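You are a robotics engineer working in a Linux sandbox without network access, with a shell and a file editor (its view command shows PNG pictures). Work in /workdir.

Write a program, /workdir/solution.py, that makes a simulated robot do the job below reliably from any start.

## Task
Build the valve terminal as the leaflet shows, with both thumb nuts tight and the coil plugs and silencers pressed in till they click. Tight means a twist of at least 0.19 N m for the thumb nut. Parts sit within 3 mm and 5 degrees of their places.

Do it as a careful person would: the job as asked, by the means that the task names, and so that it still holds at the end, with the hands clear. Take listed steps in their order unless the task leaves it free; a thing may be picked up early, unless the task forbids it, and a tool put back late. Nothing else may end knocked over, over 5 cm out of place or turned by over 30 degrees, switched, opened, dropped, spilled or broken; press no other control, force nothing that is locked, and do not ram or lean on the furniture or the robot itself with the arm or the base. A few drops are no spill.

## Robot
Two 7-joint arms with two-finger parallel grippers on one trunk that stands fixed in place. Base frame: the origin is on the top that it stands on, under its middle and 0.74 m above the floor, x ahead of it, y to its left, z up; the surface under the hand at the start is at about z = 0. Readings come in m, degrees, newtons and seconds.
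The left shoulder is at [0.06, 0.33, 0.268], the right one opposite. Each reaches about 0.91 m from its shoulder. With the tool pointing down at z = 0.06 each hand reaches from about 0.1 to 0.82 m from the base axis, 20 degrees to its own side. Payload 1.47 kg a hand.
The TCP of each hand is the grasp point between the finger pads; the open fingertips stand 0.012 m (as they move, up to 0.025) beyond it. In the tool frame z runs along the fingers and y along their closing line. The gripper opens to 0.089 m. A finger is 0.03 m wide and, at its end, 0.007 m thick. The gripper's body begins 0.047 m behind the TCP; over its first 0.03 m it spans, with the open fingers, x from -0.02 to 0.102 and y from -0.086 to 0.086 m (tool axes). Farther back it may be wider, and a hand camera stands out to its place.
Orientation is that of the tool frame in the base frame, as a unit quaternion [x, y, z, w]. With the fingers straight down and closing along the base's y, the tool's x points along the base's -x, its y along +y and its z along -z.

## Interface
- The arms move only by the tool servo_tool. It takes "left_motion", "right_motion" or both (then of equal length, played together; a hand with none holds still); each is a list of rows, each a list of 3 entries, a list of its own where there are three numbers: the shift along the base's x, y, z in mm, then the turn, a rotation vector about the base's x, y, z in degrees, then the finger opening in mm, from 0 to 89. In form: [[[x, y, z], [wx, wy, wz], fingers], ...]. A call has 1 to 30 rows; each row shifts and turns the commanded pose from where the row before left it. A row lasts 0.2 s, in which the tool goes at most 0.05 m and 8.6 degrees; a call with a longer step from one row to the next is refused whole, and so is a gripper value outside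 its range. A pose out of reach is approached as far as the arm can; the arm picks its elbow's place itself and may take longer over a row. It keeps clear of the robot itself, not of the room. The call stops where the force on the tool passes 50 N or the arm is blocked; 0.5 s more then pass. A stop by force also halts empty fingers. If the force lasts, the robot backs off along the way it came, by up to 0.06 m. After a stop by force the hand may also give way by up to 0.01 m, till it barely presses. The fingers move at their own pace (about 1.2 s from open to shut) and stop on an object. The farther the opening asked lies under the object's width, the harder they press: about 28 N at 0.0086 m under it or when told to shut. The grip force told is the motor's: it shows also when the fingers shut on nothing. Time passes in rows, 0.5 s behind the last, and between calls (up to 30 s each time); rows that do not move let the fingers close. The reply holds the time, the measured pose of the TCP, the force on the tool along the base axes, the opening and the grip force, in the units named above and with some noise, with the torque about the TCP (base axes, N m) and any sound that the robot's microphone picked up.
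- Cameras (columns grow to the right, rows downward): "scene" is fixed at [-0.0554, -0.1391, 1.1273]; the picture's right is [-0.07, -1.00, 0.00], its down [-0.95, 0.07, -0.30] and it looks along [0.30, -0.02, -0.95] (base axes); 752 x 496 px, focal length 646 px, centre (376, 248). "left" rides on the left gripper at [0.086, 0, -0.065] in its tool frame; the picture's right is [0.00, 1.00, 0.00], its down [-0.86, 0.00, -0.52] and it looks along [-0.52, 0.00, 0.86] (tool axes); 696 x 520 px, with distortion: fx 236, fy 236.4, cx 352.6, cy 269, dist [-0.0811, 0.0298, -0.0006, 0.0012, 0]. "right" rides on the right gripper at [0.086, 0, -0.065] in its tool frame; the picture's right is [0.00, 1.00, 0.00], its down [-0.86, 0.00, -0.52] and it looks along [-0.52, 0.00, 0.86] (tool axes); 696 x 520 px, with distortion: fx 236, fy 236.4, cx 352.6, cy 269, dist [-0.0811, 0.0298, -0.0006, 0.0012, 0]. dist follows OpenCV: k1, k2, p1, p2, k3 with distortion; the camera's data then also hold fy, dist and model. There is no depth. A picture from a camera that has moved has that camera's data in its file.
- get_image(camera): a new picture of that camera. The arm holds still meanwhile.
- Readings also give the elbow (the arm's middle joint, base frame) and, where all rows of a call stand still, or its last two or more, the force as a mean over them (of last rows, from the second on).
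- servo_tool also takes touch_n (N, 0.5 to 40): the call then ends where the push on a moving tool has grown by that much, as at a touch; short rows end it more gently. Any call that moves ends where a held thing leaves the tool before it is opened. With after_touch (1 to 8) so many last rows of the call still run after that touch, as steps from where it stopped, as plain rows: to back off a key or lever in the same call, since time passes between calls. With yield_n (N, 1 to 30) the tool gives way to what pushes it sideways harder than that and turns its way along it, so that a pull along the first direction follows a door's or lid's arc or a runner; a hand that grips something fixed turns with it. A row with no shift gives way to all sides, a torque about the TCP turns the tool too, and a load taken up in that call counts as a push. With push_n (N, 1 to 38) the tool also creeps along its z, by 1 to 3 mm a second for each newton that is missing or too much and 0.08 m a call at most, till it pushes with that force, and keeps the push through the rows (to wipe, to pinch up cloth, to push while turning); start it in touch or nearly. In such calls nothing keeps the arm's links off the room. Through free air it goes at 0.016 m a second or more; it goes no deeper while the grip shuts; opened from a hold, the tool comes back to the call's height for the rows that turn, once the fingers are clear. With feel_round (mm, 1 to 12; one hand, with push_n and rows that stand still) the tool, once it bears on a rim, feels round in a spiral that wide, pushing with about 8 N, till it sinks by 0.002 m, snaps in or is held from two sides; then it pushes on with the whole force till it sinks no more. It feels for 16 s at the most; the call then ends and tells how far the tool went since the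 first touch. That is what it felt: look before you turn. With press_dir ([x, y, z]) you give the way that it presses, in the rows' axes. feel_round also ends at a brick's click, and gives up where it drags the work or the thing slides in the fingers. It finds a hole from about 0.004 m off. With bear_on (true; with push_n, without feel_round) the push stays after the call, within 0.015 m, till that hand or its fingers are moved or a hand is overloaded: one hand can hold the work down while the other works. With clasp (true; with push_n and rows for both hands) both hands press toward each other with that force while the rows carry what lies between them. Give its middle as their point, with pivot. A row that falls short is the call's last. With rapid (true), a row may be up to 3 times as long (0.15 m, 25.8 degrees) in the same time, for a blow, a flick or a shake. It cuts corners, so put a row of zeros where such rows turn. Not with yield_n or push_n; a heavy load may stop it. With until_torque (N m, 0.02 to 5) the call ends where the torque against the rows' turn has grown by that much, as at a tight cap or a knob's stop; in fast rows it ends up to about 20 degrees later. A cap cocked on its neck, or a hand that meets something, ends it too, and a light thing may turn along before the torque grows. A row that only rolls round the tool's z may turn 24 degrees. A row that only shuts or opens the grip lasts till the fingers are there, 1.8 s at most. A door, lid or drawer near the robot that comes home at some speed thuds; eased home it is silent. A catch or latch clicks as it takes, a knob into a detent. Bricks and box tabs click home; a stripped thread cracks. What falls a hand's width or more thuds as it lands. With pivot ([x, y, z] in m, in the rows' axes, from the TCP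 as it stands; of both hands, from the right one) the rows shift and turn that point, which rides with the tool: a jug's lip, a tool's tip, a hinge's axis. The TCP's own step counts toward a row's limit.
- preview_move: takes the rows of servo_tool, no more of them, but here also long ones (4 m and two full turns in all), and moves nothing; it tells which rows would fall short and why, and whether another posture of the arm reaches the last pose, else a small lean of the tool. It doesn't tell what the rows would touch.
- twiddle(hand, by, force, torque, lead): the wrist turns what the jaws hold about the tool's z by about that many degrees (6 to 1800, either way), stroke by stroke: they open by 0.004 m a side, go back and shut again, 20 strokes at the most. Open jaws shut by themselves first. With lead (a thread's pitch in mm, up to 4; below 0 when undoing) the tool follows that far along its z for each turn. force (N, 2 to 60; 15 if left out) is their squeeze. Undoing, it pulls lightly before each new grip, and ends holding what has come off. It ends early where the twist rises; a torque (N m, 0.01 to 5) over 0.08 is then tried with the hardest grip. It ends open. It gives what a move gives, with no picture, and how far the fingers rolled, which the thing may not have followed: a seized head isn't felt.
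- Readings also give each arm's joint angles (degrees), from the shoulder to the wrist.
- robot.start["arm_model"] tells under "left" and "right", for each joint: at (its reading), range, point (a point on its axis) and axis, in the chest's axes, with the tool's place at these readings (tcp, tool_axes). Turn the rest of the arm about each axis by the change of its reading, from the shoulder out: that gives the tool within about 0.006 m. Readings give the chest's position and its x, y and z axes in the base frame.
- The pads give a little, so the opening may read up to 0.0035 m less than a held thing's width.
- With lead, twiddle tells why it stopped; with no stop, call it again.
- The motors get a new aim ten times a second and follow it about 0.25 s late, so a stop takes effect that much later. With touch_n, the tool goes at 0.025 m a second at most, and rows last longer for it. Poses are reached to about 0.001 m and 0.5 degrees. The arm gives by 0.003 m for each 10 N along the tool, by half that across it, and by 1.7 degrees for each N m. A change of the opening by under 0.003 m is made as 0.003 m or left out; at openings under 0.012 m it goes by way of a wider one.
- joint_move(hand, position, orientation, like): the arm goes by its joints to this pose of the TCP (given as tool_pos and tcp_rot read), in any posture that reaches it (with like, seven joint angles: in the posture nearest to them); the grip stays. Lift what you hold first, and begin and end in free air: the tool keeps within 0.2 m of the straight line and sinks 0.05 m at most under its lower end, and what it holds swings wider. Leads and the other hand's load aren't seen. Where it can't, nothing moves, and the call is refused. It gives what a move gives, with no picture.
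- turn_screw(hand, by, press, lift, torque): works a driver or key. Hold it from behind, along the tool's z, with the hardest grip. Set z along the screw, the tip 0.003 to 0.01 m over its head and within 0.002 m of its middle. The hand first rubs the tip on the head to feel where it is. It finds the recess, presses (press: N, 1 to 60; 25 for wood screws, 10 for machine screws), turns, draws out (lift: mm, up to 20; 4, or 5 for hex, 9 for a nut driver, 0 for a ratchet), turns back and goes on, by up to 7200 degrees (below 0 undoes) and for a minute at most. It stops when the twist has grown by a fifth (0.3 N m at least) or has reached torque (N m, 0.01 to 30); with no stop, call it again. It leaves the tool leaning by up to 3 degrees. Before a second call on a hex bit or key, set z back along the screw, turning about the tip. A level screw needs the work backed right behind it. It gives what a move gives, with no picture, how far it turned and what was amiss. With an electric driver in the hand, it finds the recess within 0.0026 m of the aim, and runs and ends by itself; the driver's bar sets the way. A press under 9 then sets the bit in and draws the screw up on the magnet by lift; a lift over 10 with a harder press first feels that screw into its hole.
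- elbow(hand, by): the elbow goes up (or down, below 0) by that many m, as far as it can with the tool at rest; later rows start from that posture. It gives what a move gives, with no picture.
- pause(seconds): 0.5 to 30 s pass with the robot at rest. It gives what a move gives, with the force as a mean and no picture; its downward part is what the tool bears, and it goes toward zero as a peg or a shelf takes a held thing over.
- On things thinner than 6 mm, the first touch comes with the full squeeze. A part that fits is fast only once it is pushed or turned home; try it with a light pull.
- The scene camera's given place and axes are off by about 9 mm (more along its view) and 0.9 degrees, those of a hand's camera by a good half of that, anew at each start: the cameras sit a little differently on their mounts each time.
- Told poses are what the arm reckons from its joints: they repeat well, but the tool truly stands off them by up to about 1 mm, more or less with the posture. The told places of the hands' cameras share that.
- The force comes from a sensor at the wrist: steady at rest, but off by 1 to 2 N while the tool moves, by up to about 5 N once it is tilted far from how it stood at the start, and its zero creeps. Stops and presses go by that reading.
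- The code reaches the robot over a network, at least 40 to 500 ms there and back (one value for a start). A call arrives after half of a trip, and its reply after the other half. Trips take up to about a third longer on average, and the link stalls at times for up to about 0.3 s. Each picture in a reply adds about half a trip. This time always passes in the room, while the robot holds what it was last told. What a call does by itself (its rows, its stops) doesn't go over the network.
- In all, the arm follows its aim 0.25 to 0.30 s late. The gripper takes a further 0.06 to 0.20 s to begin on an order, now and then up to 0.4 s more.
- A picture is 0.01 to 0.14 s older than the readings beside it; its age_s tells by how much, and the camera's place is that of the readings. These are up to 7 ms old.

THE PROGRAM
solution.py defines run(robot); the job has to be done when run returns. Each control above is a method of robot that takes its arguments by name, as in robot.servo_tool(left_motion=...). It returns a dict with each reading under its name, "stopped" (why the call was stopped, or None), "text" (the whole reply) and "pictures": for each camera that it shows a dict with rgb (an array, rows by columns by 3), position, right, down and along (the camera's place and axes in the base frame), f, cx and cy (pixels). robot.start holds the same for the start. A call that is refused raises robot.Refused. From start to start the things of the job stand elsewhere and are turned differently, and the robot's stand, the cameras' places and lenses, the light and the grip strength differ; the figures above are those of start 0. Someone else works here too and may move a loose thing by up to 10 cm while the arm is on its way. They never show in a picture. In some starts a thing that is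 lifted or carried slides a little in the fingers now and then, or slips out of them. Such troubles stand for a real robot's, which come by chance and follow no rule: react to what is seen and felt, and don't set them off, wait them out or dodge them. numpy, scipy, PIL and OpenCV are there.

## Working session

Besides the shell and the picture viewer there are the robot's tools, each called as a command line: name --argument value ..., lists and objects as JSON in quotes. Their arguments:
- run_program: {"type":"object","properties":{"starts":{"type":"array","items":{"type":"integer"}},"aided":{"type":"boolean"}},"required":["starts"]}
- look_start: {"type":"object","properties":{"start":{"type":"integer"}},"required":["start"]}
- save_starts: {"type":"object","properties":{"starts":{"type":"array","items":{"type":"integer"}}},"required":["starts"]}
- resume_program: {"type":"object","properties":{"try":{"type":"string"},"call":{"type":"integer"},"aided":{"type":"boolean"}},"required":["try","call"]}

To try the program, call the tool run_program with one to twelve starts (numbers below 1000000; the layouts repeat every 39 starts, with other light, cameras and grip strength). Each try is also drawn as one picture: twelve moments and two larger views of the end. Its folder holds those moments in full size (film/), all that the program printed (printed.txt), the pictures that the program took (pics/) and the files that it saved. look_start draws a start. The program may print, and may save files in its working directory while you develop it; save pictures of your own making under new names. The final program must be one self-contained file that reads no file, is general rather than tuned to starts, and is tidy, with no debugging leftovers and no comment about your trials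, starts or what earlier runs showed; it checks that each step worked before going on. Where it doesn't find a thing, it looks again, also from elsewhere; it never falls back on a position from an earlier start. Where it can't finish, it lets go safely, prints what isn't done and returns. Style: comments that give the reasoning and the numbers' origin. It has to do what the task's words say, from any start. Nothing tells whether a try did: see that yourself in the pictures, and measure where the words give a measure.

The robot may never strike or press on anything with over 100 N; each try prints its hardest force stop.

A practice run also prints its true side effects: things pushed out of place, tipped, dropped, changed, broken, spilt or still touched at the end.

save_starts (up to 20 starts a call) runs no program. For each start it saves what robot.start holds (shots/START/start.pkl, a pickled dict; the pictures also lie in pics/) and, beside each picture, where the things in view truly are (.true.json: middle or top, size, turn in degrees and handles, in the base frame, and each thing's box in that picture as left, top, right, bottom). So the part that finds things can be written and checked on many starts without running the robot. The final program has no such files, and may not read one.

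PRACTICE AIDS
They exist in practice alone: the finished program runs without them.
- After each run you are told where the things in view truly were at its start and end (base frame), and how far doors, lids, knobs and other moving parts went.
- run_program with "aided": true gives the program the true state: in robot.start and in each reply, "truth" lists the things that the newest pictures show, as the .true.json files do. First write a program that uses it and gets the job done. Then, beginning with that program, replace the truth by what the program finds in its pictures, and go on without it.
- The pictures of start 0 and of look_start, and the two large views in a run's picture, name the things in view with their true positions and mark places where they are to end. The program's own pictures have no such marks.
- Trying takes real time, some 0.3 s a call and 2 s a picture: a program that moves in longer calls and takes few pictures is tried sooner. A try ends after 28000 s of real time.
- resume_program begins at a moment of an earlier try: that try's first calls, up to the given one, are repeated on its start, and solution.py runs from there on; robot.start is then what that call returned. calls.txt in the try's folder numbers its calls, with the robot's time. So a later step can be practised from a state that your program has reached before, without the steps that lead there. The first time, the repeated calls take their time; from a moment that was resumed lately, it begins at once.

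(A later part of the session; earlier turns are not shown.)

```bash
cd /workdir; for d in runs/023*; do echo == $d; grep -E "PEEK|SAY|SEAT|locate|Error|heard|REFUSED" $d/log.txt | grep -v "PIC" | cut -c1-190; done
```

```text
== runs/023_start1
SEAT white valve in station 1 True from [ 0.06 -0.63  8.93 -0.24  0.24 -0.07] to [-0.14  0.57  0.33 -0.12  0.13 -0.07]
   locate 0.8 [(' valve', array([ 0.3, -0.5,  0.4]), -90.0, 0)]
SAY blue valve in station 2: the blue valve lies otherwise than it seemed
   REFUSED joint_move it found no way there; nothing moved [ -29.  -37.   45.  161. -147.  -52.  148.]
SAY blue valve in station 2: no free way for the arm
SAY blue valve in station 2: the hand did not get through (out of reach)
SEAT blue valve in station 2 True from [ 0.28  0.23  9.02 -0.05 -0.12 -0.1 ] to [ 0.28  0.13 -0.28 -0.05 -0.12 -0.1 ]
   locate 0.6 [(' valve', array([ 0.2, -0.5,  0.4]), -90.0, 0)]
SEAT white valve in station 3 True from [ 0.01  0.21  8.53 -0.22 -0.04  0.11] to [-0.19 -0.19 -0.07 -0.1  -0.04  0.11]
   locate 1.0 [(' valve', array([ 0.1, -0.5,  0.4]), -90.0, 0)]
SEAT coil plug in station 1 True from [ 0.3  -0.22 10.64 -0.08 -0.11  0.1 ] to [ 4.4   4.58  4.44  0.1  -0.33 -2.43]
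   locate 5.4 [('l plug', array([1.3, 0.4, 4.5]), -91.0, 5)]
PEEK gripped [('l plug', array([ 1.3, -0.6,  5.5]), -90.0, 4)]
  #218 382s servo l {'push_n': 22} [318.4 141.6 112.3] F [-4.5  4.7 20.9] w 18.0 T [ 0.2   0.08 -0.01] q [ 36 -19   0 157   0  41  36] dR [-0.1 -0.5 -0.1]  {'heard': 'snap'} 
PEEK after regrasp [('l plug', array([ 0.3, -0.6,  0.5]), -90.0, 1)]
SEAT coil plug in station 2 True from [-0.41 -0.73 10.94 -0.1   0.26  0.11] to [ 0.39 -0.73  3.94 -0.04  0.04  0.33]
   locate 4.2 [('l plug', array([ 0.2, -0.6,  4.5]), 1.0, 1)]
  #263 458s servo r {'push_n': 22} [317.4 111.3 133.5] F [-3.9 -3.  23.1] w 0.0 T [-0.21  0.15 -0.02] q [ 55  14   5 116  -2  49  60] dR [ 0.6 -0.5  0.1]  {'heard': 'snap'} 
PEEK after poke {} [('l plug', array([ 0.2, -0.6, -0.5]), 1.0, 0)]
PEEK gripped [('l plug', array([ 1.2, -0.6,  0.5]), 0.0, 0)]
PEEK after regrasp [('l plug', array([ 0.2, -0.6, -0.5]), 0.0, 0)]
SEAT coil plug in station 3 True from [-0.16  0.12 10.51  0.29 -0.21 -0.01] to [ 0.04  0.32  3.31  0.61 -0.46 -1.58]
   locate 4.0 [('l plug', array([ 0.1, -0.6,  4.5]), 179.0, 0)]
PEEK gripped [('l plug', array([ 1.1, -0.6,  4.5]), -180.0, 1)]
  #338 569s servo r {'push_n': 22} [317.5  73.1 114. ] F [-5.7 -6.  22. ] w 18.0 T [-0.36  0.19 -0.02] q [ 54  10   4 124  -1  45 -32] dR [-0.1 -0.3 -0.1]  {'heard': 'snap'} 
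PEEK after regrasp [('l plug', array([ 0.1, -0.6,  0.5]), -180.0, 0)]
SEAT left silencer True from [-0.52  0.09 16.66  0.11 -0.16  0.04] to [ 0.48  0.39  0.56  0.11 -0.16  0.04]
   locate 0.6 [('lencer', array([ 0.6, -0.6,  0.5]), 50.0, 0)]
  #404 667s servo l {'push_n': 22, 'yield_n': 2} [318.3 224.8 106.3] F [-1.2  0.1 19.4] w 0.0 T [0.07 0.05 0.03] q [ 21 -27   1 164   1  42  22] dR [ 0.  -0.3  0.1]  {'heard': 'snap'} 
PEEK after poke {'yield_n': 2} [('lencer', array([ 0.6, -0.6, -0.5]), 50.0, 0)]
SAY real 862 cpu 98 sim 671 calls 409 pics 74 fitted 7
== runs/023_start4
SEAT white valve in station 1 True from [ 0.15 -0.09  9.19  0.15  0.05  0.26] to [-0.95 -0.79  0.99  0.26 -0.18 -0.2 ]
   locate 0.9 [(' valve', array([ 0.4, -0.3,  0.4]), -90.0, 0)]
SEAT blue valve in station 2 True from [-0.02 -0.09  8.87  0.01 -0.12  0.12] to [-0.22  0.21  0.07  0.01 -0.12  0.  ]
   locate 0.6 [(' valve', array([ 0.2, -0.3,  0.4]), -90.0, 0)]
SEAT white valve in station 3 True from [-0.3   0.11  9.15 -0.09  0.05 -0.07] to [-0.2   0.51  0.05 -0.09  0.05 -0.07]
   locate 0.0 [(' valve', array([0. , 0.7, 0.4]), -90.0, 0)]
SEAT coil plug in station 1 True from [-0.07  0.18 10.22  0.01  0.12  0.03] to [ 0.03 -1.22  3.42  0.44 -0.03  1.34]
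   locate 4.0 [('l plug', array([ 0.4, -0.4,  4.5]), -88.0, 0)]
PEEK gripped [('l plug', array([-0.6,  0.6,  4.5]), -90.0, 1)]
  #189 329s servo l {'push_n': 22} [316.8 141.8 112.3] F [-7.3  2.2 21.9] w 18.0 T [ 0.16  0.26 -0.01] q [ 35 -19   1 157   0  42  36] dR [ 0.  -0.1 -0.1]  {'heard': 'snap'} 
PEEK after regrasp [('l plug', array([ 0.4, -0.4, -0.5]), -90.0, 0)]
SEAT coil plug in station 2 True from [ 0.19 -0.34 10.28  0.12  0.   -0.07] to [-0.01 -1.34  3.28  0.31 -0.08 -1.23]
   locate 3.7 [('l plug', array([ 0.2, -0.4,  4.5]), -91.0, 0)]
  #230 398s servo l {'push_n': 22} [318.4 104.4 133.5] F [-5.2  3.3 23.7] w 0.0 T [0.22 0.12 0.01] q [ 41 -17   0 151   0  45 -49] dR [-0.3 -0.2  0.2]  {'heard': 'snap'} 
PEEK after poke {} [('l plug', array([ 0.2, -0.4, -0.5]), -91.0, 0)]
PEEK gripped [('l plug', array([ 0.2, -0.4,  0.5]), -90.0, 0)]
PEEK after regrasp [('l plug', array([ 0.2, -0.4, -0.5]), -90.0, 0)]
SEAT coil plug in station 3 True from [-0.25  0.46 10.44 -0.16  0.01 -0.01] to [-1.55  0.56  4.54  0.54 -0.35 -1.21]
   locate 4.0 [('l plug', array([ 0. , -0.4,  4.5]), 179.0, 0)]
PEEK gripped [('l plug', array([ 0. , -0.4,  4.5]), -180.0, 0)]
  #289 494s servo r {'push_n': 22} [316.7  71.6 114. ] F [-4.7 -6.9 22.2] w 18.0 T [-0.33  0.2   0.02] q [ 56  10   2 125  -1  45 -32] dR [-0.1 -0.2  0. ]  {'heard': 'snap'} 
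PEEK after regrasp [('l plug', array([ 0. , -0.4,  0.5]), -180.0, 0)]
SEAT left silencer True from [-0.13 -0.38 16.17 -0.01  0.03 -0.02] to [ 0.57  0.12  0.47 -0.01  0.03 -0.02]
   locate 0.9 [('lencer', array([ 0.8, -0.4,  0.5]), 79.0, 0)]
  #339 567s servo l {'push_n': 22, 'yield_n': 2} [318.  225.4 106.4] F [-2.9 -1.9 21.8] w 0.0 T [0.14 0.09 0.03] q [ 21 -28   1 165   1  42  22] dR [-0.3 -0.4  0.1]  {'heard': 'snap'} 
PEEK after poke {'yield_n': 2} [('lencer', array([ 0.8, -0.4, -0.5]), 79.0, 0)]
SAY real 736 cpu 76 sim 571 calls 344 pics 61 fitted 7
== runs/023_start5
SEAT white valve in station 1 True from [ 0.2   0.1   9.14  0.18 -0.01 -0.05] to [-0.5   0.1   0.84 -0.05 -0.12  0.07]
   locate 0.7 [(' valve', array([-0.7,  0.9,  0.4]), -90.0, 0)]
SEAT blue valve in station 2 True from [ 0.19  0.1   9.24  0.33 -0.18 -0.2 ] to [-2.11  0.5   0.64  0.22 -0.07 -0.2 ]
   locate 0.0 [(' valve', array([-0.6,  0.9,  0.4]), -90.0, 0)]
SEAT white valve in station 3 True from [-0.36  0.22  8.48  0.03  0.03  0.09] to [-1.16  0.82  1.48 -0.2  -0.08  0.66]
   locate 0.7 [(' valve', array([-0.5,  0.9,  0.4]), -89.0, 0)]
SEAT coil plug in station 1 True from [-0.01 -0.56 10.66  0.16  0.3  -0.05] to [ 1.69 -0.46  3.16 -0.67  0.27  2.  ]
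   locate 3.6 [('l plug', array([0.3, 0.9, 4.5]), 91.0, 1)]
PEEK gripped [('l plug', array([0.3, 0.9, 4.5]), 90.0, 1)]
  #165 309s servo r {'push_n': 22} [ 317.3 -157.6  113.4] F [-6.7 -3.4 22.4] w 18.2 T [-0.06  0.26  0.03] q [ 33 -21   1 158   1  42  33] dR [ 0.3 -0.1 -0.2]  {'heard': 'snap'} 
PEEK after regrasp [('l plug', array([-0.7,  0.9,  0.5]), 90.0, 0)]
SEAT coil plug in station 2 True from [ 0.4  -0.92 10.56 -0.13 -0.08  0.16] to [ 0.4  -1.12  3.16  0.33 -0.08 -0.33]
   locate 4.2 [('l plug', array([-0.6,  0.9,  4.5]), 0.0, 1)]
  #206 381s servo r {'push_n': 22} [ 319.  -193.   133.6] F [-4.1 -2.9 22.4] w 0.0 T [-0.04  0.15  0.  ] q [ 28 -28   0 160   0  48  28] dR [ 0.  -0.3  0.2]  {'heard': 'snap'} 
PEEK after poke {} [('l plug', array([-0.6,  0.9, -0.5]), 0.0, 0)]
PEEK gripped [('l plug', array([0.4, 0.9, 0.5]), 0.0, 0)]
PEEK after regrasp [('l plug', array([-0.6,  0.9, -0.5]), 0.0, 0)]
SEAT coil plug in station 3 True from [-0.07  0.21 10.37 -0.16  0.32 -0.04] to [ 0.53 -2.49  4.07 -0.21  0.79  0.21]
   locate 4.8 [('l plug', array([-0.5,  0.9,  4.5]), 0.0, 1)]
PEEK gripped [('l plug', array([-0.5,  0.9,  4.5]), 0.0, 1)]
  #288 518s servo l {'push_n': 22} [ 317.2 -233.7  112.5] F [-3.5  5.1 21.6] w 18.2 T [0.42 0.07 0.02] q [ 66  35   0  88   0  57 -25] dR [-0.5 -0.  -0.1]  {'heard': 'snap'} 
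PEEK after regrasp [('l plug', array([-0.5,  0.9,  0.5]), 0.0, 1)]
  #322 576s servo r {'push_n': 8, 'feel_round': 3} [299.  -64.   76.2] F [0.3 0.2 0.7] w 14.9 T [0.09 0.02 0.1 ] q [ 65   0   0 149 -52  48 -42] dR [ 0.6 -1.6 -0.8] stopped in row 3 (right h
SEAT left silencer True from [ 0.6  -0.31 17.14 -0.11 -0.09 -0.13] to [-1.4   0.89 -1.36  0.57 -1.58 -0.79]
   locate -0.9 [('lencer', array([-0.9,  1. , -0.5]), 157.0, 0)]
PEEK after poke {'yield_n': 2} [('lencer', array([-0.9,  1. , -0.5]), 157.0, 0)]
SAY real 722 cpu 73 sim 596 calls 338 pics 62 fitted 7
== runs/023_start7
SEAT white valve in station 1 True from [-0.47  0.42  8.65  0.06  0.21 -0.22] to [-0.07  0.02  0.15  0.17 -0.02 -0.22]
   locate 0.8 [(' valve', array([0.1, 0.2, 0.4]), -90.0, 0)]
SEAT blue valve in station 2 True from [0.18 0.19 8.88 0.   0.25 0.18] to [-0.52  0.39  1.08  0.    0.25  0.18]
   locate 0.7 [(' valve', array([0.1, 0.2, 0.4]), -90.0, 0)]
SEAT white valve in station 3 True from [ 0.51  0.33  8.91 -0.09  0.1   0.05] to [-2.09 -0.17  1.81 -0.09  0.1  -0.07]
   locate -0.0 [(' valve', array([0.1, 0.2, 0.4]), -90.0, 0)]
SEAT coil plug in station 1 True from [-0.54  0.04 10.33 -0.11  0.01  0.28] to [ 0.56 -0.26  3.33  0.3   0.27  2.47]
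   locate 3.8 [('l plug', array([0.1, 0.2, 4.5]), 2.0, 0)]
PEEK gripped [('l plug', array([0.1, 1.2, 4.5]), 0.0, 0)]
  #158 304s servo r {'push_n': 22} [316.8 195.3 113.7] F [-3.6 -6.6 22.4] w 17.9 T [-0.32  0.12 -0.01] q [ 62  28   3  98  -2  53 -25] dR [ 0.3 -0.3  0.1]  {'heard': 'snap'} 
PEEK after regrasp [('l plug', array([0.1, 0.2, 0.5]), 0.0, 0)]
SEAT coil plug in station 2 True from [ 0.15  0.03 10.5  -0.19 -0.03 -0.19] to [0.85 0.63 3.5  0.3  0.23 1.58]
   locate 4.0 [('l plug', array([0.1, 1.2, 4.5]), 2.0, 1)]
  #204 388s servo r {'push_n': 22} [316.6 161.  133.4] F [-3.6 -3.8 22.2] w 0.0 T [-0.15  0.06 -0.02] q [ 60  21   2 106  -1  53  63] dR [ 0.7 -0.4  0.4]  {'heard': 'snap'} 
PEEK after poke {} [('l plug', array([ 0.1,  0.2, -0.5]), 1.0, 0)]
PEEK gripped [('l plug', array([ 0.1,  1.2, -0.5]), 0.0, 0)]
PEEK after regrasp [('l plug', array([ 0.1,  0.2, -0.5]), 0.0, 0)]
SAY coil plug in station 3: the hand did not get through (out of reach)
SAY coil plug in station 3: the coil plug lies otherwise than it seemed
SEAT coil plug in station 3 True from [-0.26  0.41 10.96 -0.04 -0.04 -0.07] to [ 0.04  2.11  3.36  0.12 -0.51  0.21]
   locate 3.9 [('l plug', array([0.1, 1.2, 4.5]), -180.0, 1)]
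PEEK gripped [('l plug', array([0.1, 1.2, 4.5]), -180.0, 1)]
  #307 574s servo r {'push_n': 22} [316.8 122.7 113. ] F [-6.8 -7.9 23.2] w 17.9 T [-0.35  0.11 -0.01] q [ 56  18   4 114  -2  48 -28] dR [-0.1 -0.1  0.1]  {'heard': 'snap'} 
PEEK after regrasp [('l plug', array([ 0.1,  1.2, -0.5]), -180.0, 0)]
SEAT left silencer True from [-0.08  0.33 16.84  0.14 -0.16  0.07] to [ 0.12 -2.27 -1.26  3.36  0.26  0.87]
   locate 0.6 [('lencer', array([0.2, 0.2, 0.5]), -12.0, 0)]
  #348 650s servo r {'push_n': 22, 'yield_n': 2} [318.4 275.7 106.2] F [-1.9 -2.4 21.2] w 0.0 T [-0.08 -0.04 -0.03] q [66 44  1 74  0 62 67] dR [ 0.6 -0.1 -0.1]  {'heard': 'snap'} 
PEEK after poke {'yield_n': 2} [('lencer', array([ 0.2,  0.2, -0.5]), -12.0, 0)]
SAY real 819 cpu 88 sim 655 calls 353 pics 67 fitted 7
== runs/023_start8
SEAT white valve in station 1 True from [-0.28  0.06  8.44  0.04  0.09  0.08] to [0.12 0.36 0.44 0.04 0.09 0.08]
   locate 0.1 [(' valve', array([-0.6, -0.5,  0.4]), -90.0, 0)]
SEAT blue valve in station 2 True from [0.38 0.09 9.13 0.16 0.04 0.01] to [ 0.28 -0.01 -0.27  0.05  0.04  0.01]
   locate 0.4 [(' valve', array([-0.5, -0.5,  0.4]), -90.0, 0)]
SEAT white valve in station 3 True from [-0.35  0.55  8.49  0.02 -0.35 -0.2 ] to [-1.85  0.25  1.39  0.02 -0.    0.15]
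   locate 0.1 [(' valve', array([-0.4, -0.5,  0.4]), -90.0, 0)]
SEAT coil plug in station 1 True from [-0.19  0.01 10.62 -0.04  0.08  0.06] to [ 0.71  0.11  3.82 -0.09  0.23  0.68]
   locate 3.9 [('l plug', array([-0.6, -0.5,  4.5]), 0.0, 0)]
PEEK gripped [('l plug', array([ 0.4, -0.5,  4.5]), 0.0, 0)]
  #153 314s servo r {'push_n': 22} [317.8 -55.1 113.4] F [-6.2 -5.7 22. ] w 17.9 T [-0.29  0.23 -0.02] q [ 44  -7   3 145   0  42 -43] dR [-0.3  0.  -0. ]  {'heard': 'snap'} 
PEEK after regrasp [('l plug', array([-0.6,  0.5, -0.5]), 0.0, 0)]
SEAT coil plug in station 2 True from [-0.14 -0.08 10.32  0.12  0.08 -0.  ] to [ 0.06 -1.38  3.42  0.04  0.45  0.97]
   locate 3.8 [('l plug', array([-0.5, -0.5,  4.5]), 1.0, 1)]
  #193 394s servo r {'push_n': 22} [319.1 -90.5 134.1] F [-4.5 -3.  22. ] w 0.0 T [-0.11  0.24 -0.02] q [ 41 -15   2 149   1  45  42] dR [ 0.2 -0.4  0.2]  {'heard': 'snap'} 
PEEK after poke {} [('l plug', array([-0.5, -0.5, -0.5]), 1.0, 0)]
PEEK gripped [('l plug', array([-0.5, -0.5, -0.5]), 0.0, 0)]
PEEK after regrasp [('l plug', array([-0.5, -0.5,  0.5]), 0.0, 0)]
SEAT coil plug in station 3 True from [ 0.14  0.1  10.29  0.2  -0.08 -0.03] to [ 0.54  0.7   3.69  0.05  0.17 -0.58]
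   locate 4.3 [('l plug', array([-0.4, -0.5,  4.5]), -1.0, 1)]
PEEK gripped [('l plug', array([ 0.6, -0.5,  4.5]), 0.0, 0)]
  #247 493s servo r {'push_n': 22} [ 318.5 -128.2  113.6] F [-6.4 -4.7 20.3] w 17.9 T [-0.1   0.28 -0.02] q [ 37 -17   1 155   1  42 -52] dR [0.1 0.2 0.1]  {'heard': 'snap'} 
PEEK after regrasp [('l plug', array([-0.4, -0.5, -0.5]), 0.0, 0)]
SEAT left silencer True from [ 0.04  0.03 16.82  0.04 -0.01 -0.  ] to [-0.76  0.03  0.32 -0.08 -1.55 -0.91]
   locate 0.5 [('lencer', array([-0.8, -0.5,  0.6]), 161.0, 0)]
  #320 626s servo r {'push_n': 22, 'yield_n': 2} [319.6  27.  107.5] F [-0.8 -1.9 21.2] w 0.0 T [-0.13  0.04  0.  ] q [ 58   5  -4 133   0  42 -36] dR [ 0.3 -0.4  0.1]  {'heard': 'snap'} 
PEEK after poke {'yield_n': 2} [('lencer', array([-0.8, -0.5, -0.4]), 161.0, 0)]
SAY real 758 cpu 74 sim 632 calls 325 pics 62 fitted 7
== runs/023_start9
SEAT white valve in station 1 True from [ 0.16  0.2   9.19 -0.16  0.1   0.13] to [-0.64 -0.4  -0.21  0.18 -0.01 -0.21]
   locate 0.5 [(' valve', array([ 0.2, -0.1,  0.4]), -90.0, 0)]
SEAT blue valve in station 2 True from [ 0.04  0.29  9.24 -0.    0.11 -0.33] to [-1.36 -0.21  1.14  0.11 -0.34  0.7 ]
   locate -0.1 [(' valve', array([ 0.3, -0.1,  0.4]), -89.0, 0)]
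SEAT white valve in station 3 True from [ 0.03  0.53  9.12 -0.01 -0.04 -0.14] to [-0.77  0.23  0.32 -0.13 -0.04 -0.03]
   locate 0.1 [(' valve', array([ 0.3, -0.1,  0.4]), -90.0, 0)]
SEAT coil plug in station 1 True from [-0.02 -0.15 10.04  0.03  0.22 -0.08] to [-1.22 -0.95  3.44  0.19 -0.26 -1.25]
   locate 3.6 [('l plug', array([ 0.2, -0.1,  4.5]), -91.0, 0)]
PEEK gripped [('l plug', array([0.2, 0.9, 4.5]), -90.0, 1)]
  #155 291s servo l {'push_n': 22} [317.  141.2 112.5] F [-5.7  3.5 22. ] w 17.9 T [ 0.15  0.34 -0.02] q [ 34 -18   2 157   1  42  35] dR [-0.1  0.1  0.2]  {'heard': 'snap'} 
PEEK after regrasp [('l plug', array([ 0.2, -0.1,  0.5]), -90.0, 0)]
SEAT coil plug in station 2 True from [-0.19 -0.43 10.51  0.    0.12 -0.01] to [-0.49 -0.53  2.91  0.23  0.12 -0.9 ]
   locate 3.5 [('l plug', array([ 0.3, -0.1,  4.5]), -1.0, 1)]
  #198 366s servo r {'push_n': 22} [316.6 109.7 134.1] F [-3.6 -3.4 22.3] w 0.0 T [-0.22  0.08  0.  ] q [ 57  13   3 117  -1  50  60] dR [ 0.5 -0.2  0.1]  {'heard': 'snap'} 
PEEK after poke {} [('l plug', array([ 0.3, -0.1, -0.5]), 0.0, 0)]
PEEK gripped [('l plug', array([-0.7, -0.1,  0.5]), 0.0, 0)]
PEEK after regrasp [('l plug', array([ 0.3, -0.1, -0.5]), 0.0, 0)]
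SEAT coil plug in station 3 True from [ 0.14  0.23 10.38  0.17  0.02 -0.19] to [ 1.94  0.73  3.38  0.52  0.02 -0.57]
   locate 4.6 [('l plug', array([ 0.3, -1.1,  4.5]), 180.0, 4)]
PEEK gripped [('l plug', array([-0.7, -1.1,  4.5]), 180.0, 3)]
  #252 447s servo r {'push_n': 22} [316.1  72.7 113.2] F [-4.8 -6.1 21.6] w 17.9 T [-0.35  0.09  0.  ] q [ 53  10   5 125  -1  45 -32] dR [ 0.1 -0.2  0.2]  {'heard': 'snap'} 
PEEK after regrasp [('l plug', array([ 0.3, -0.1,  0.5]), 180.0, 1)]
SEAT left silencer True from [-0.56 -0.01 16.59  0.12 -0.01 -0.24] to [ 0.24  0.49  0.99  0.12 -0.01 -0.24]
   locate 0.2 [('lencer', array([ 0.1, -0.1,  0.5]), 62.0, 0)]
  #315 542s servo l {'push_n': 22, 'yield_n': 2} [319.1 224.3 106.6] F [-1.4  1.3 21.9] w 0.0 T [ 0.06  0.1  -0.01] q [ 21 -27   1 164   1  42  22] dR [-0.1 -0.2  0.1]  {'heard': 'snap'} 
PEEK after poke {'yield_n': 2} [('lencer', array([ 0.1, -0.1, -0.5]), 62.0, 0)]
SAY real 677 cpu 70 sim 547 calls 320 pics 61 fitted 7
```

```bash
cd /workdir; f=runs/023_start1/log.txt; n=$(grep -n "lies otherwise" $f | head -1 | cut -d: -f1); sed -n "$((n-12)),$((n+62))p" $f | cut -c1-190; echo; f=runs/023_start7/log.txt; n=$(grep -n "out of reach" $f | head -1 | cut -d: -f1); sed -n "$((n-14)),$((n+26))p" $f | cut -c1-190
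```

```text
PICK blue valve [271. 328.  30.] right fits cost 0 30 12 real 212
  #68 140s joint l  [290.9 367.1 271.7] F [0.1 0.  0.1] w 88.8 T [0.   0.01 0.  ] q [-10 -50   1 149   0  81  -3] dR    dq 0.2
  #69 142s joint l  [261.8 529.9 344.6] F [ 0.  -0.1  0.2] w 88.8 T [0.02 0.01 0.  ] q [-44 -38  -1 131   0  87  -1] dR    dq 1.3
  #70 143s joint l  [118.8 662.6 404.5] F [0.  0.1 0.1] w 88.8 T [ 0.   -0.02  0.  ] q [-77 -25  -2 112  -1  93   1] dR    dq 2.6
  #71 144s servo r  [ 119.  -662.2  404.2] F [-0.4  0.1  0.1] w 42.3 T [-0.01 -0.06  0.  ] q [-77 -25  -2 112  -1  93   1] dR    
  #72 147s joint r  [ 344.7 -567.3  379.8] F [-0.1  0.1  0.3] w 42.3 T [-0.01 -0.03  0.01] q [-40 -20   1 112   0  88 -60] dR    dq 1.9
  #73 149s joint r  [ 460.1 -329.5  353.3] F [-0.3 -0.2  0.3] w 42.3 T [ 0.03 -0.04 -0.01] q [  -1  -15    1  112    0   83 -120] dR    dq 0.8
  #74 150s joint r  [ 520.1 -125.1  284.8] F [ 0.  -0.1  0.5] w 42.3 T [ 0.04 -0.02  0.01] q [  14    9   17   96  -14   80 -119] dR    dq 0.5
  #75 152s joint r  [454.5 113.7 197. ] F [-0.6  0.3  0.1] w 42.3 T [-0.03 -0.08  0.03] q [  28   33   33   81  -28   78 -120] dR    dq 0.9
  #76 153s joint r  [289.9 295.4 116.4] F [-0.2  0.5  0.5] w 42.3 T [-0.03 -0.02  0.01] q [  43   56   48   66  -40   74 -120] dR    dq 1.6
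  #77 PIC 014_r by look_again
   obs 15 things 3.5s  +white(256,416,30|37 s1.1 t2.6) +blue (273,330,30|-61 s1.0 t2.2)
SAY blue valve in station 2: the blue valve lies otherwise than it seemed
  #78 PIC 015_r by recover
   obs 15 things 1.6s  
PICK blue valve [176. 278.  30.] left fits cost 0 48 46 real 239
  #79 162s joint r  [456.  113.2 200.2] F [-0.5  0.   0.1] w 42.3 T [ 0.   -0.08  0.01] q [  28   32   32   82  -27   77 -120] dR    dq 0.3
  #80 163s joint r  [ 520.3 -125.   287.5] F [-0.6 -0.2  0.6] w 42.3 T [ 0.02 -0.07  0.03] q [  13    8   17   97  -14   80 -120] dR    dq 1.2
  #81 164s joint r  [ 460.  -330.2  353.5] F [-0.6  0.3 -0.1] w 42.3 T [-0.06 -0.08  0.  ] q [  -2  -15    2  112    0   83 -120] dR    dq 2.0
  #82 166s joint r  [ 343.7 -568.   380.4] F [-0.2  0.1  0.2] w 42.3 T [-0.03 -0.03  0.  ] q [-40 -20   0 112   0  88 -60] dR    dq 0.3
  #83 169s joint r  [ 118.5 -662.4  404.2] F [0.  0.1 0.3] w 42.3 T [-0.01  0.01  0.  ] q [-77 -25  -2 112  -1  93   1] dR    dq 2.7
  #84 170s servo l  [119.2 662.3 404. ] F [0.2 0.1 0. ] w 41.7 T [-0.01  0.03  0.01] q [-77 -25  -2 112  -1  93   1] dR    
  #85 173s joint l  [179.  729.2 491.2] F [ 0.4 -0.3  0.6] w 41.7 T [0.01 0.01 0.  ] q [-66 -28   9 115 -35  72  22] dR    dq 0.8
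  #86 176s joint l  [361.2 676.3 615.6] F [ 0.5  0.2 -0.3] w 41.7 T [0.04 0.   0.06] q [-56 -32  20 117 -68  52  43] dR    dq 1.1
  #87 178s joint l  [386.9 151.6 375.1] F [-0.2  1.5 -2.3] w 41.7 T [-0.15 -0.32 -0.12] q [-25 -76  33 174 -55 -35  44] dR    dq 5.1
  #88 181s joint l  [311.6 142.4 184.3] F [ 0.1  0.9 -1.1] w 41.7 T [-0.18 -0.1  -0.03] q [ -28  -56   38  167 -104  -43   99] dR    dq 1.9
   REFUSED joint_move it found no way there; nothing moved [ -29.  -37.   45.  161. -147.  -52.  148.]
SAY blue valve in station 2: no free way for the arm
  #90 PIC 016_l by recover
   obs 15 things 0.3s  
PICK blue valve [176. 278.  30.] left STAGE to [120.  30.   0.] cost 24 25 17 real 267
  #91 185s servo l  [311.9 141.5 184.1] F [ 0.2  0.9 -1.3] w 73.5 T [-0.19 -0.11 -0.04] q [ -27  -56   38  167 -104  -43   99] dR    
  #92 187s joint l  [459.4 136.9 310. ] F [ 0.3  1.5 -1.7] w 73.5 T [-0.06 -0.25 -0.14] q [-18 -47  50 153 -66  16  94] dR    dq 0.5
  #93 188s joint l  [436.2 158.9 322.4] F [ 0.3  1.2 -1.5] w 73.5 T [ 0.04 -0.19 -0.08] q [-12 -42  56 146 -49  47  92] dR    dq 0.2
  #94 190s joint l  [170.  262.2 100.9] F [ 0.4  0.7 -0.4] w 73.5 T [ 0.   -0.01  0.01] q [ 12 -26  77 164  -6  76 147] dR    dq 0.7
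  #95 PIC 017_l by look_again
   obs 15 things 1.1s  +blue (177,279,30|71 s1.4 t2.4)
  #96 192s servo l  [171.6 262.2 101. ] F [ 0.4  0.3 -0.4] w 73.5 T [0.01 0.   0.03] q [  9 -26  77 163  -6  76 148] dR    
  #97 193s servo l {'touch_n': 8} [171.3 261.9  98.9] F [ 0.2  0.4 -0.5] w 73.5 T [ 0.03 -0.03  0.01] q [  9 -25  78 163  -6  76 148] dR   {'left hand out of reach, approached as far as the 
SAY blue valve in station 2: the hand did not get through (out of reach)
  #98 PIC 018_l by recover
   obs 15 things 0.9s  +blue (177,279,30|71 s1.4 t2.5)
PICK blue valve [177. 279.  30.] left STAGE to [400. 151.   0.] cost 20 29 9 real 285
  #99 198s servo l  [171.3 262.   98.9] F [ 0.5  0.4 -0.5] w 41.7 T [0.03 0.   0.05] q [  9 -25  78 163  -6  76 148] dR    
  #100 199s joint l  [182.  278.2 121.9] F [ 0.2 -0.2  0.4] w 41.7 T [ 0.   -0.01 -0.03] q [-14 -36  65 158   8  83 149] dR    dq 0.3
  #101 200s joint l  [221.8 277.2 156.6] F [ 0.1 -0.6  0.5] w 41.7 T [ 0.07 -0.03 -0.06] q [-37 -46  52 154  23  90 150] dR    dq 0.4
  #102 202s joint l  [221.9 277.5 106. ] F [ 0.3 -0.9  0.8] w 41.7 T [ 0.1  -0.02 -0.07] q [-39 -40  60 158  26  80 152] dR    dq 0.2
  #103 PIC 019_l by look_again
   obs 15 things 1.3s  +blue (177,277,30|70 s1.5 t2.5)
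  #104 204s servo l  [221.2 276.5 106.2] F [ 0.3 -0.6  0.7] w 41.7 T [ 0.08 -0.02 -0.06] q [-39 -40  60 158  26  80 152] dR    
  #105 207s servo l {'touch_n': 8} [180.6 275.9  56.2] F [ 0.1 -0.7  0.6] w 41.7 T [ 0.08 -0.04 -0.07] q [-33 -39  65 167  34  71 153] dR    
  #106 209s servo l {'touch_n': 8} [181.5 275.7  31.3] F [ 0.3 -0.6  0.7] w 41.7 T [ 0.07 -0.01 -0.06] q [-32 -25  63 169  27  59 161] dR    
  #107 PIC 020_l by pick
   low 0.82 [-0.19  0.32  0.06] truth [(' valve', array([1.2, 1.3, 0.3]), 70.0, 0)]
  #108 211s servo l  [181.5 275.7  31.3] F [ 0.2 -0.6  0.7] w 21.9 T [ 0.06 -0.01 -0.07] q [-32 -25  63 169  27  59 161] dR    
   hold vs plan [ 0.41  0.    0.41 -0.    0.14 -0.  ]
  #109 212s servo l  [180.9 275.4  55.7] F [ 0.  -0.5 -0.3] w 21.9 T [ 0.05 -0.04 -0.06] q [-27 -33  57 168  28  68 159] dR    
  #110 214s servo l  [221.6 275.8 106. ] F [ 0.3 -0.7 -0.3] w 21.9 T [ 0.07 -0.03 -0.07] q [-32 -34  52 159  21  77 158] dR    
  #111 215s joint l  [277.1 219.6 138. ] F [ 0.4 -0.5 -0.3] w 21.9 T [ 0.04  0.01 -0.03] q [ -2 -19  29 148   7  73 153] dR    dq 0.3
  #112 217s joint l  [332.9 181.1 129.5] F [ 0.2 -0.5 -0.7] w 21.9 T [ 0.06  0.   -0.02] q [ 26  -5   7 138  -7  69 148] dR    dq 2.3
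  #113 218s joint l  [399.6 146.  105.7] F [ 0.  -0.1 -0.9] w 21.9 T [ 0.01  0.01 -0.01] q [ 59  10 -19 128 -22  65 143] dR    dq 0.1
  #114 PIC 021_l by set_down
   measure 0.59 [-0.01 -0.63  0.04  0.01  0.01 -0.01] truth [(' valve', array([ 0.7, -1.4, -0.3]), 0.0, 0)]
  #115 221s servo l {'touch_n': 8} [399.3 146.5  56.5] F [ 0.2 -0.1 -0.8] w 21.9 T [-0.01  0.01  0.  ] q [ 58  16 -18 129 -21  57 145] dR    
  #116 222s servo l {'touch_n': 8} [399.8 146.6  37.4] F [ 0.3  0.  -1. ] w 21.9 T [0.   0.03 0.02] q [ 57  19 -18 130 -21  54 145] dR    
  #117 224s servo l {'touch_n': 3} [399.9 146.4  31.4] F [0.3 0.3 0.4] w 21.9 T [-0.02  0.06  0.02] q [ 57  20 -18 130 -21  53 146] dR  stopped in row 6 (left hand): the force on the tool ch
  #118 226s servo l  [399.9 146.4  31.3] F [0.6 0.1 0.1] w 41.7 T [0.   0.07 0.03] q [ 57  20 -18 130 -21  53 146] dR    
  #119 227s servo l  [399.7 146.2  56.4] F [0.4 0.  0.1] w 41.7 T [0.01 0.04 0.01] q [ 58  16 -18 129 -21  57 145] dR    
  #120 228s servo l  [398.9 146.6 101.7] F [0.2 0.  0.1] w 41.7 T [0.01 0.01 0.  ] q [ 58  10 -18 128 -22  64 143] dR    
  #121 PIC 022_l by set_down
   obs 15 things 1.6s  +blue (399,151,30|0 s1.5 t2.5)
PICK blue valve [399. 151.  30.] right fits cost 0 12 12 real 330
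  #122 232s joint l  [370.6 190.5 128.3] F [ 0.3 -0.5  0.6] w 41.7 T [ 0.06  0.02 -0.04] q [ 47   1 -22 132  -2  69 101] dR    dq 13.6
  #123 234s joint l  [359.3 205.2 173.2] F [ 0.3 -0.5  0.7] w 41.7 T [ 0.08  0.01 -0.06] q [  8  -8   2 135  19  75  59] dR    dq 0.5
  #124 236s joint l  [397.3 398.7 245.7] F [ 0.1 -0.2  0.2] w 41.7 T [0.03 0.   0.  ] q [-21 -14   1 127  12  81  40] dR    dq 0.3

  #216 PIC 041_r by peek
PEEK gripped [('l plug', array([ 0.1,  1.2, -0.5]), 0.0, 0)]
  #217 405s servo r  [316.6 156.9 113.1] F [-0.6 -0.2 -0.2] w 25.9 T [ 0.03 -0.08  0.  ] q [ 59  23   4 107  -2  51 -26] dR [-0.1 -0.2 -0. ]   
  #218 407s servo r  [316.5 156.9 138.8] F [-0.1 -0.2  0. ] w 25.9 T [ 0.03 -0.01  0.  ] q [ 58  21   4 105  -2  54 -26] dR [ 0.  -0.2 -0. ]   
  #219 408s servo r  [316.6 157.2 142.9] F [-0.5 -0.1 -0.1] w 25.9 T [ 0.02 -0.08  0.  ] q [ 58  20   4 105  -2  55 -26] dR [ 0.  -0.2 -0. ]   
  #220 PIC 042_r by peek
PEEK after regrasp [('l plug', array([ 0.1,  0.2, -0.5]), 0.0, 0)]
PICK coil plug [207.  48.   9.] right fits cost 3 41 8 real 519
  #221 410s servo r  [316.6 157.2 142.7] F [-0.3 -0.2 -0.1] w 38.1 T [ 0.03 -0.05  0.  ] q [ 58  20   4 105  -2  55 -26] dR    
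  #222 412s joint r  [230.1  48.1 175. ] F [-0.5 -0.7 -1.4] w 38.1 T [ 0.08 -0.15  0.06] q [ 71  -6   6 135 -29  56  46] dR    dq 3.9
  #223 415s joint r  [193.2 -46.4 169.9] F [ 0.   0.3 -1.6] w 38.1 T [ 0.02 -0.17 -0.03] q [ 88 -32   3 165 -56  55 118] dR    dq 3.7
  #224 PIC 043_r by look_again
   obs 15 things 1.2s  +coil (207,48,9|-79 s0.4 t2.3)
  #225 417s servo r  [191.7 -42.6 165.3] F [ 0.2  0.3 -1.1] w 38.1 T [ 0.01 -0.1  -0.03] q [ 87 -32   3 165 -58  53 118] dR    
  #226 422s servo r {'touch_n': 8} [192.4  21.9  84.9] F [ 0.1  0.3 -1.1] w 38.1 T [ 0.01 -0.11 -0.02] q [ 82  -2   5 153 -74  45 139] dR   {'right hand out of reach, approached as far as th
SAY coil plug in station 3: the hand did not get through (out of reach)
  #227 423s servo r  [192.4  21.7 109.8] F [ 0.1  0.2 -1.4] w 38.1 T [ 0.03 -0.15 -0.02] q [ 82  -7   6 154 -69  46 133] dR    
  #228 425s servo r  [191.6 -42.2 190.1] F [ 0.3  0.6 -1.2] w 38.1 T [-0.02 -0.09 -0.05] q [ 88 -36   3 164 -54  56 112] dR    
  #229 PIC 044_r by recover
   obs 15 things 0.7s  +coil (206,48,9|-78 s0.2 t2.1)
INSPECT coil plug [206.49  47.99   8.85]
  #230 431s servo r  [191.7 -41.8 190.1] F [ 0.2  0.5 -1.2] w 89.0 T [ 0.   -0.11 -0.04] q [ 88 -36   3 164 -54  56 112] dR    
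  #231 432s joint r  [176.4  -7.  151.3] F [-0.5 -0.4 -0.7] w 89.0 T [ 0.07 -0.12  0.04] q [ 77 -19   4 151 -26  50 106] dR    dq 2.8
  #232 434s joint r  [193.   56.6 120.9] F [ 0.  -0.1  0.2] w 89.0 T [ 0.02 -0.02  0.01] q [ 74  -2  -4 139   0  44 101] dR    dq 3.5
  #233 PIC 045_r by visit
   obs 15 things 1.3s  +coil (207,49,9|-80 s1.3 t2.7)
PICK coil plug [207.  49.   9.] right STAGE to [132. -28.   9.] cost 12 1 14 real 550
  #234 440s servo r  [192.9  56.7 121. ] F [-0.4 -0.3 -0.1] w 37.1 T [ 0.04 -0.05  0.  ] q [ 74  -2  -4 139   0  44 101] dR    
  #235 442s joint r  [200.4  53.2 110.7] F [-0.3 -0.4  0.1] w 37.1 T [ 0.04 -0.04  0.  ] q [ 74  -1  -4 139   1  42  79] dR    dq 26.1
  #236 443s joint r  [209.6  48.8 102.1] F [-0.5 -0.2  0. ] w 37.1 T [ 0.03 -0.07  0.  ] q [ 72   0  -4 140   0  40  59] dR    dq 52.5
  #237 PIC 046_r by look_again
   obs 15 things 0.6s  +coil (207,48,9|-80 s1.3 t2.6)
  #238 445s servo r  [209.6  48.8 102.1] F [-0.4 -0.1  0.1] w 37.1 T [-0.01 -0.06  0.  ] q [ 72   0  -4 140   0  40  59] dR    
  #239 448s servo r {'touch_n': 8} [209.8  48.4  52.1] F [-0.5 -0.2  0.2] w 37.1 T [ 0.04 -0.07  0.  ] q [ 72   7  -3 142   0  31  58] dR    
  #240 450s servo r {'touch_n': 8} [209.8  48.4  26.9] F [-0.4 -0.1  0.2] w 37.1 T [ 0.02 -0.05  0.01] q [ 72  11  -3 142   1  27  58] dR    
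  #241 PIC 047_r by pick
   low 0.83 [0.42 0.07 0.2 ] truth [('l plug', array([ 0.5, -0.2, -0. ]), -171.0, 90)]
  #242 452s servo r  [209.8  48.4  27. ] F [-0.5 -0.2  0.2] w 17.9 T [ 0.02 -0.07  0.01] q [ 72  11  -3 142   1  27  58] dR    
   hold vs plan [ 0.16  0.   -0.21 -0.   -0.21  0.  ]
  #243 453s servo r  [209.8  48.3  51.7] F [-0.4 -0.2  0.1] w 17.9 T [ 0.02 -0.05  0.  ] q [ 71   7  -3 142   1  31  58] dR    
  #244 455s servo r  [209.5  48.1 102. ] F [-0.4  0.  -0.2] w 17.9 T [-0.01 -0.07  0.  ] q [ 71   0  -2 140   0  40  58] dR    
```

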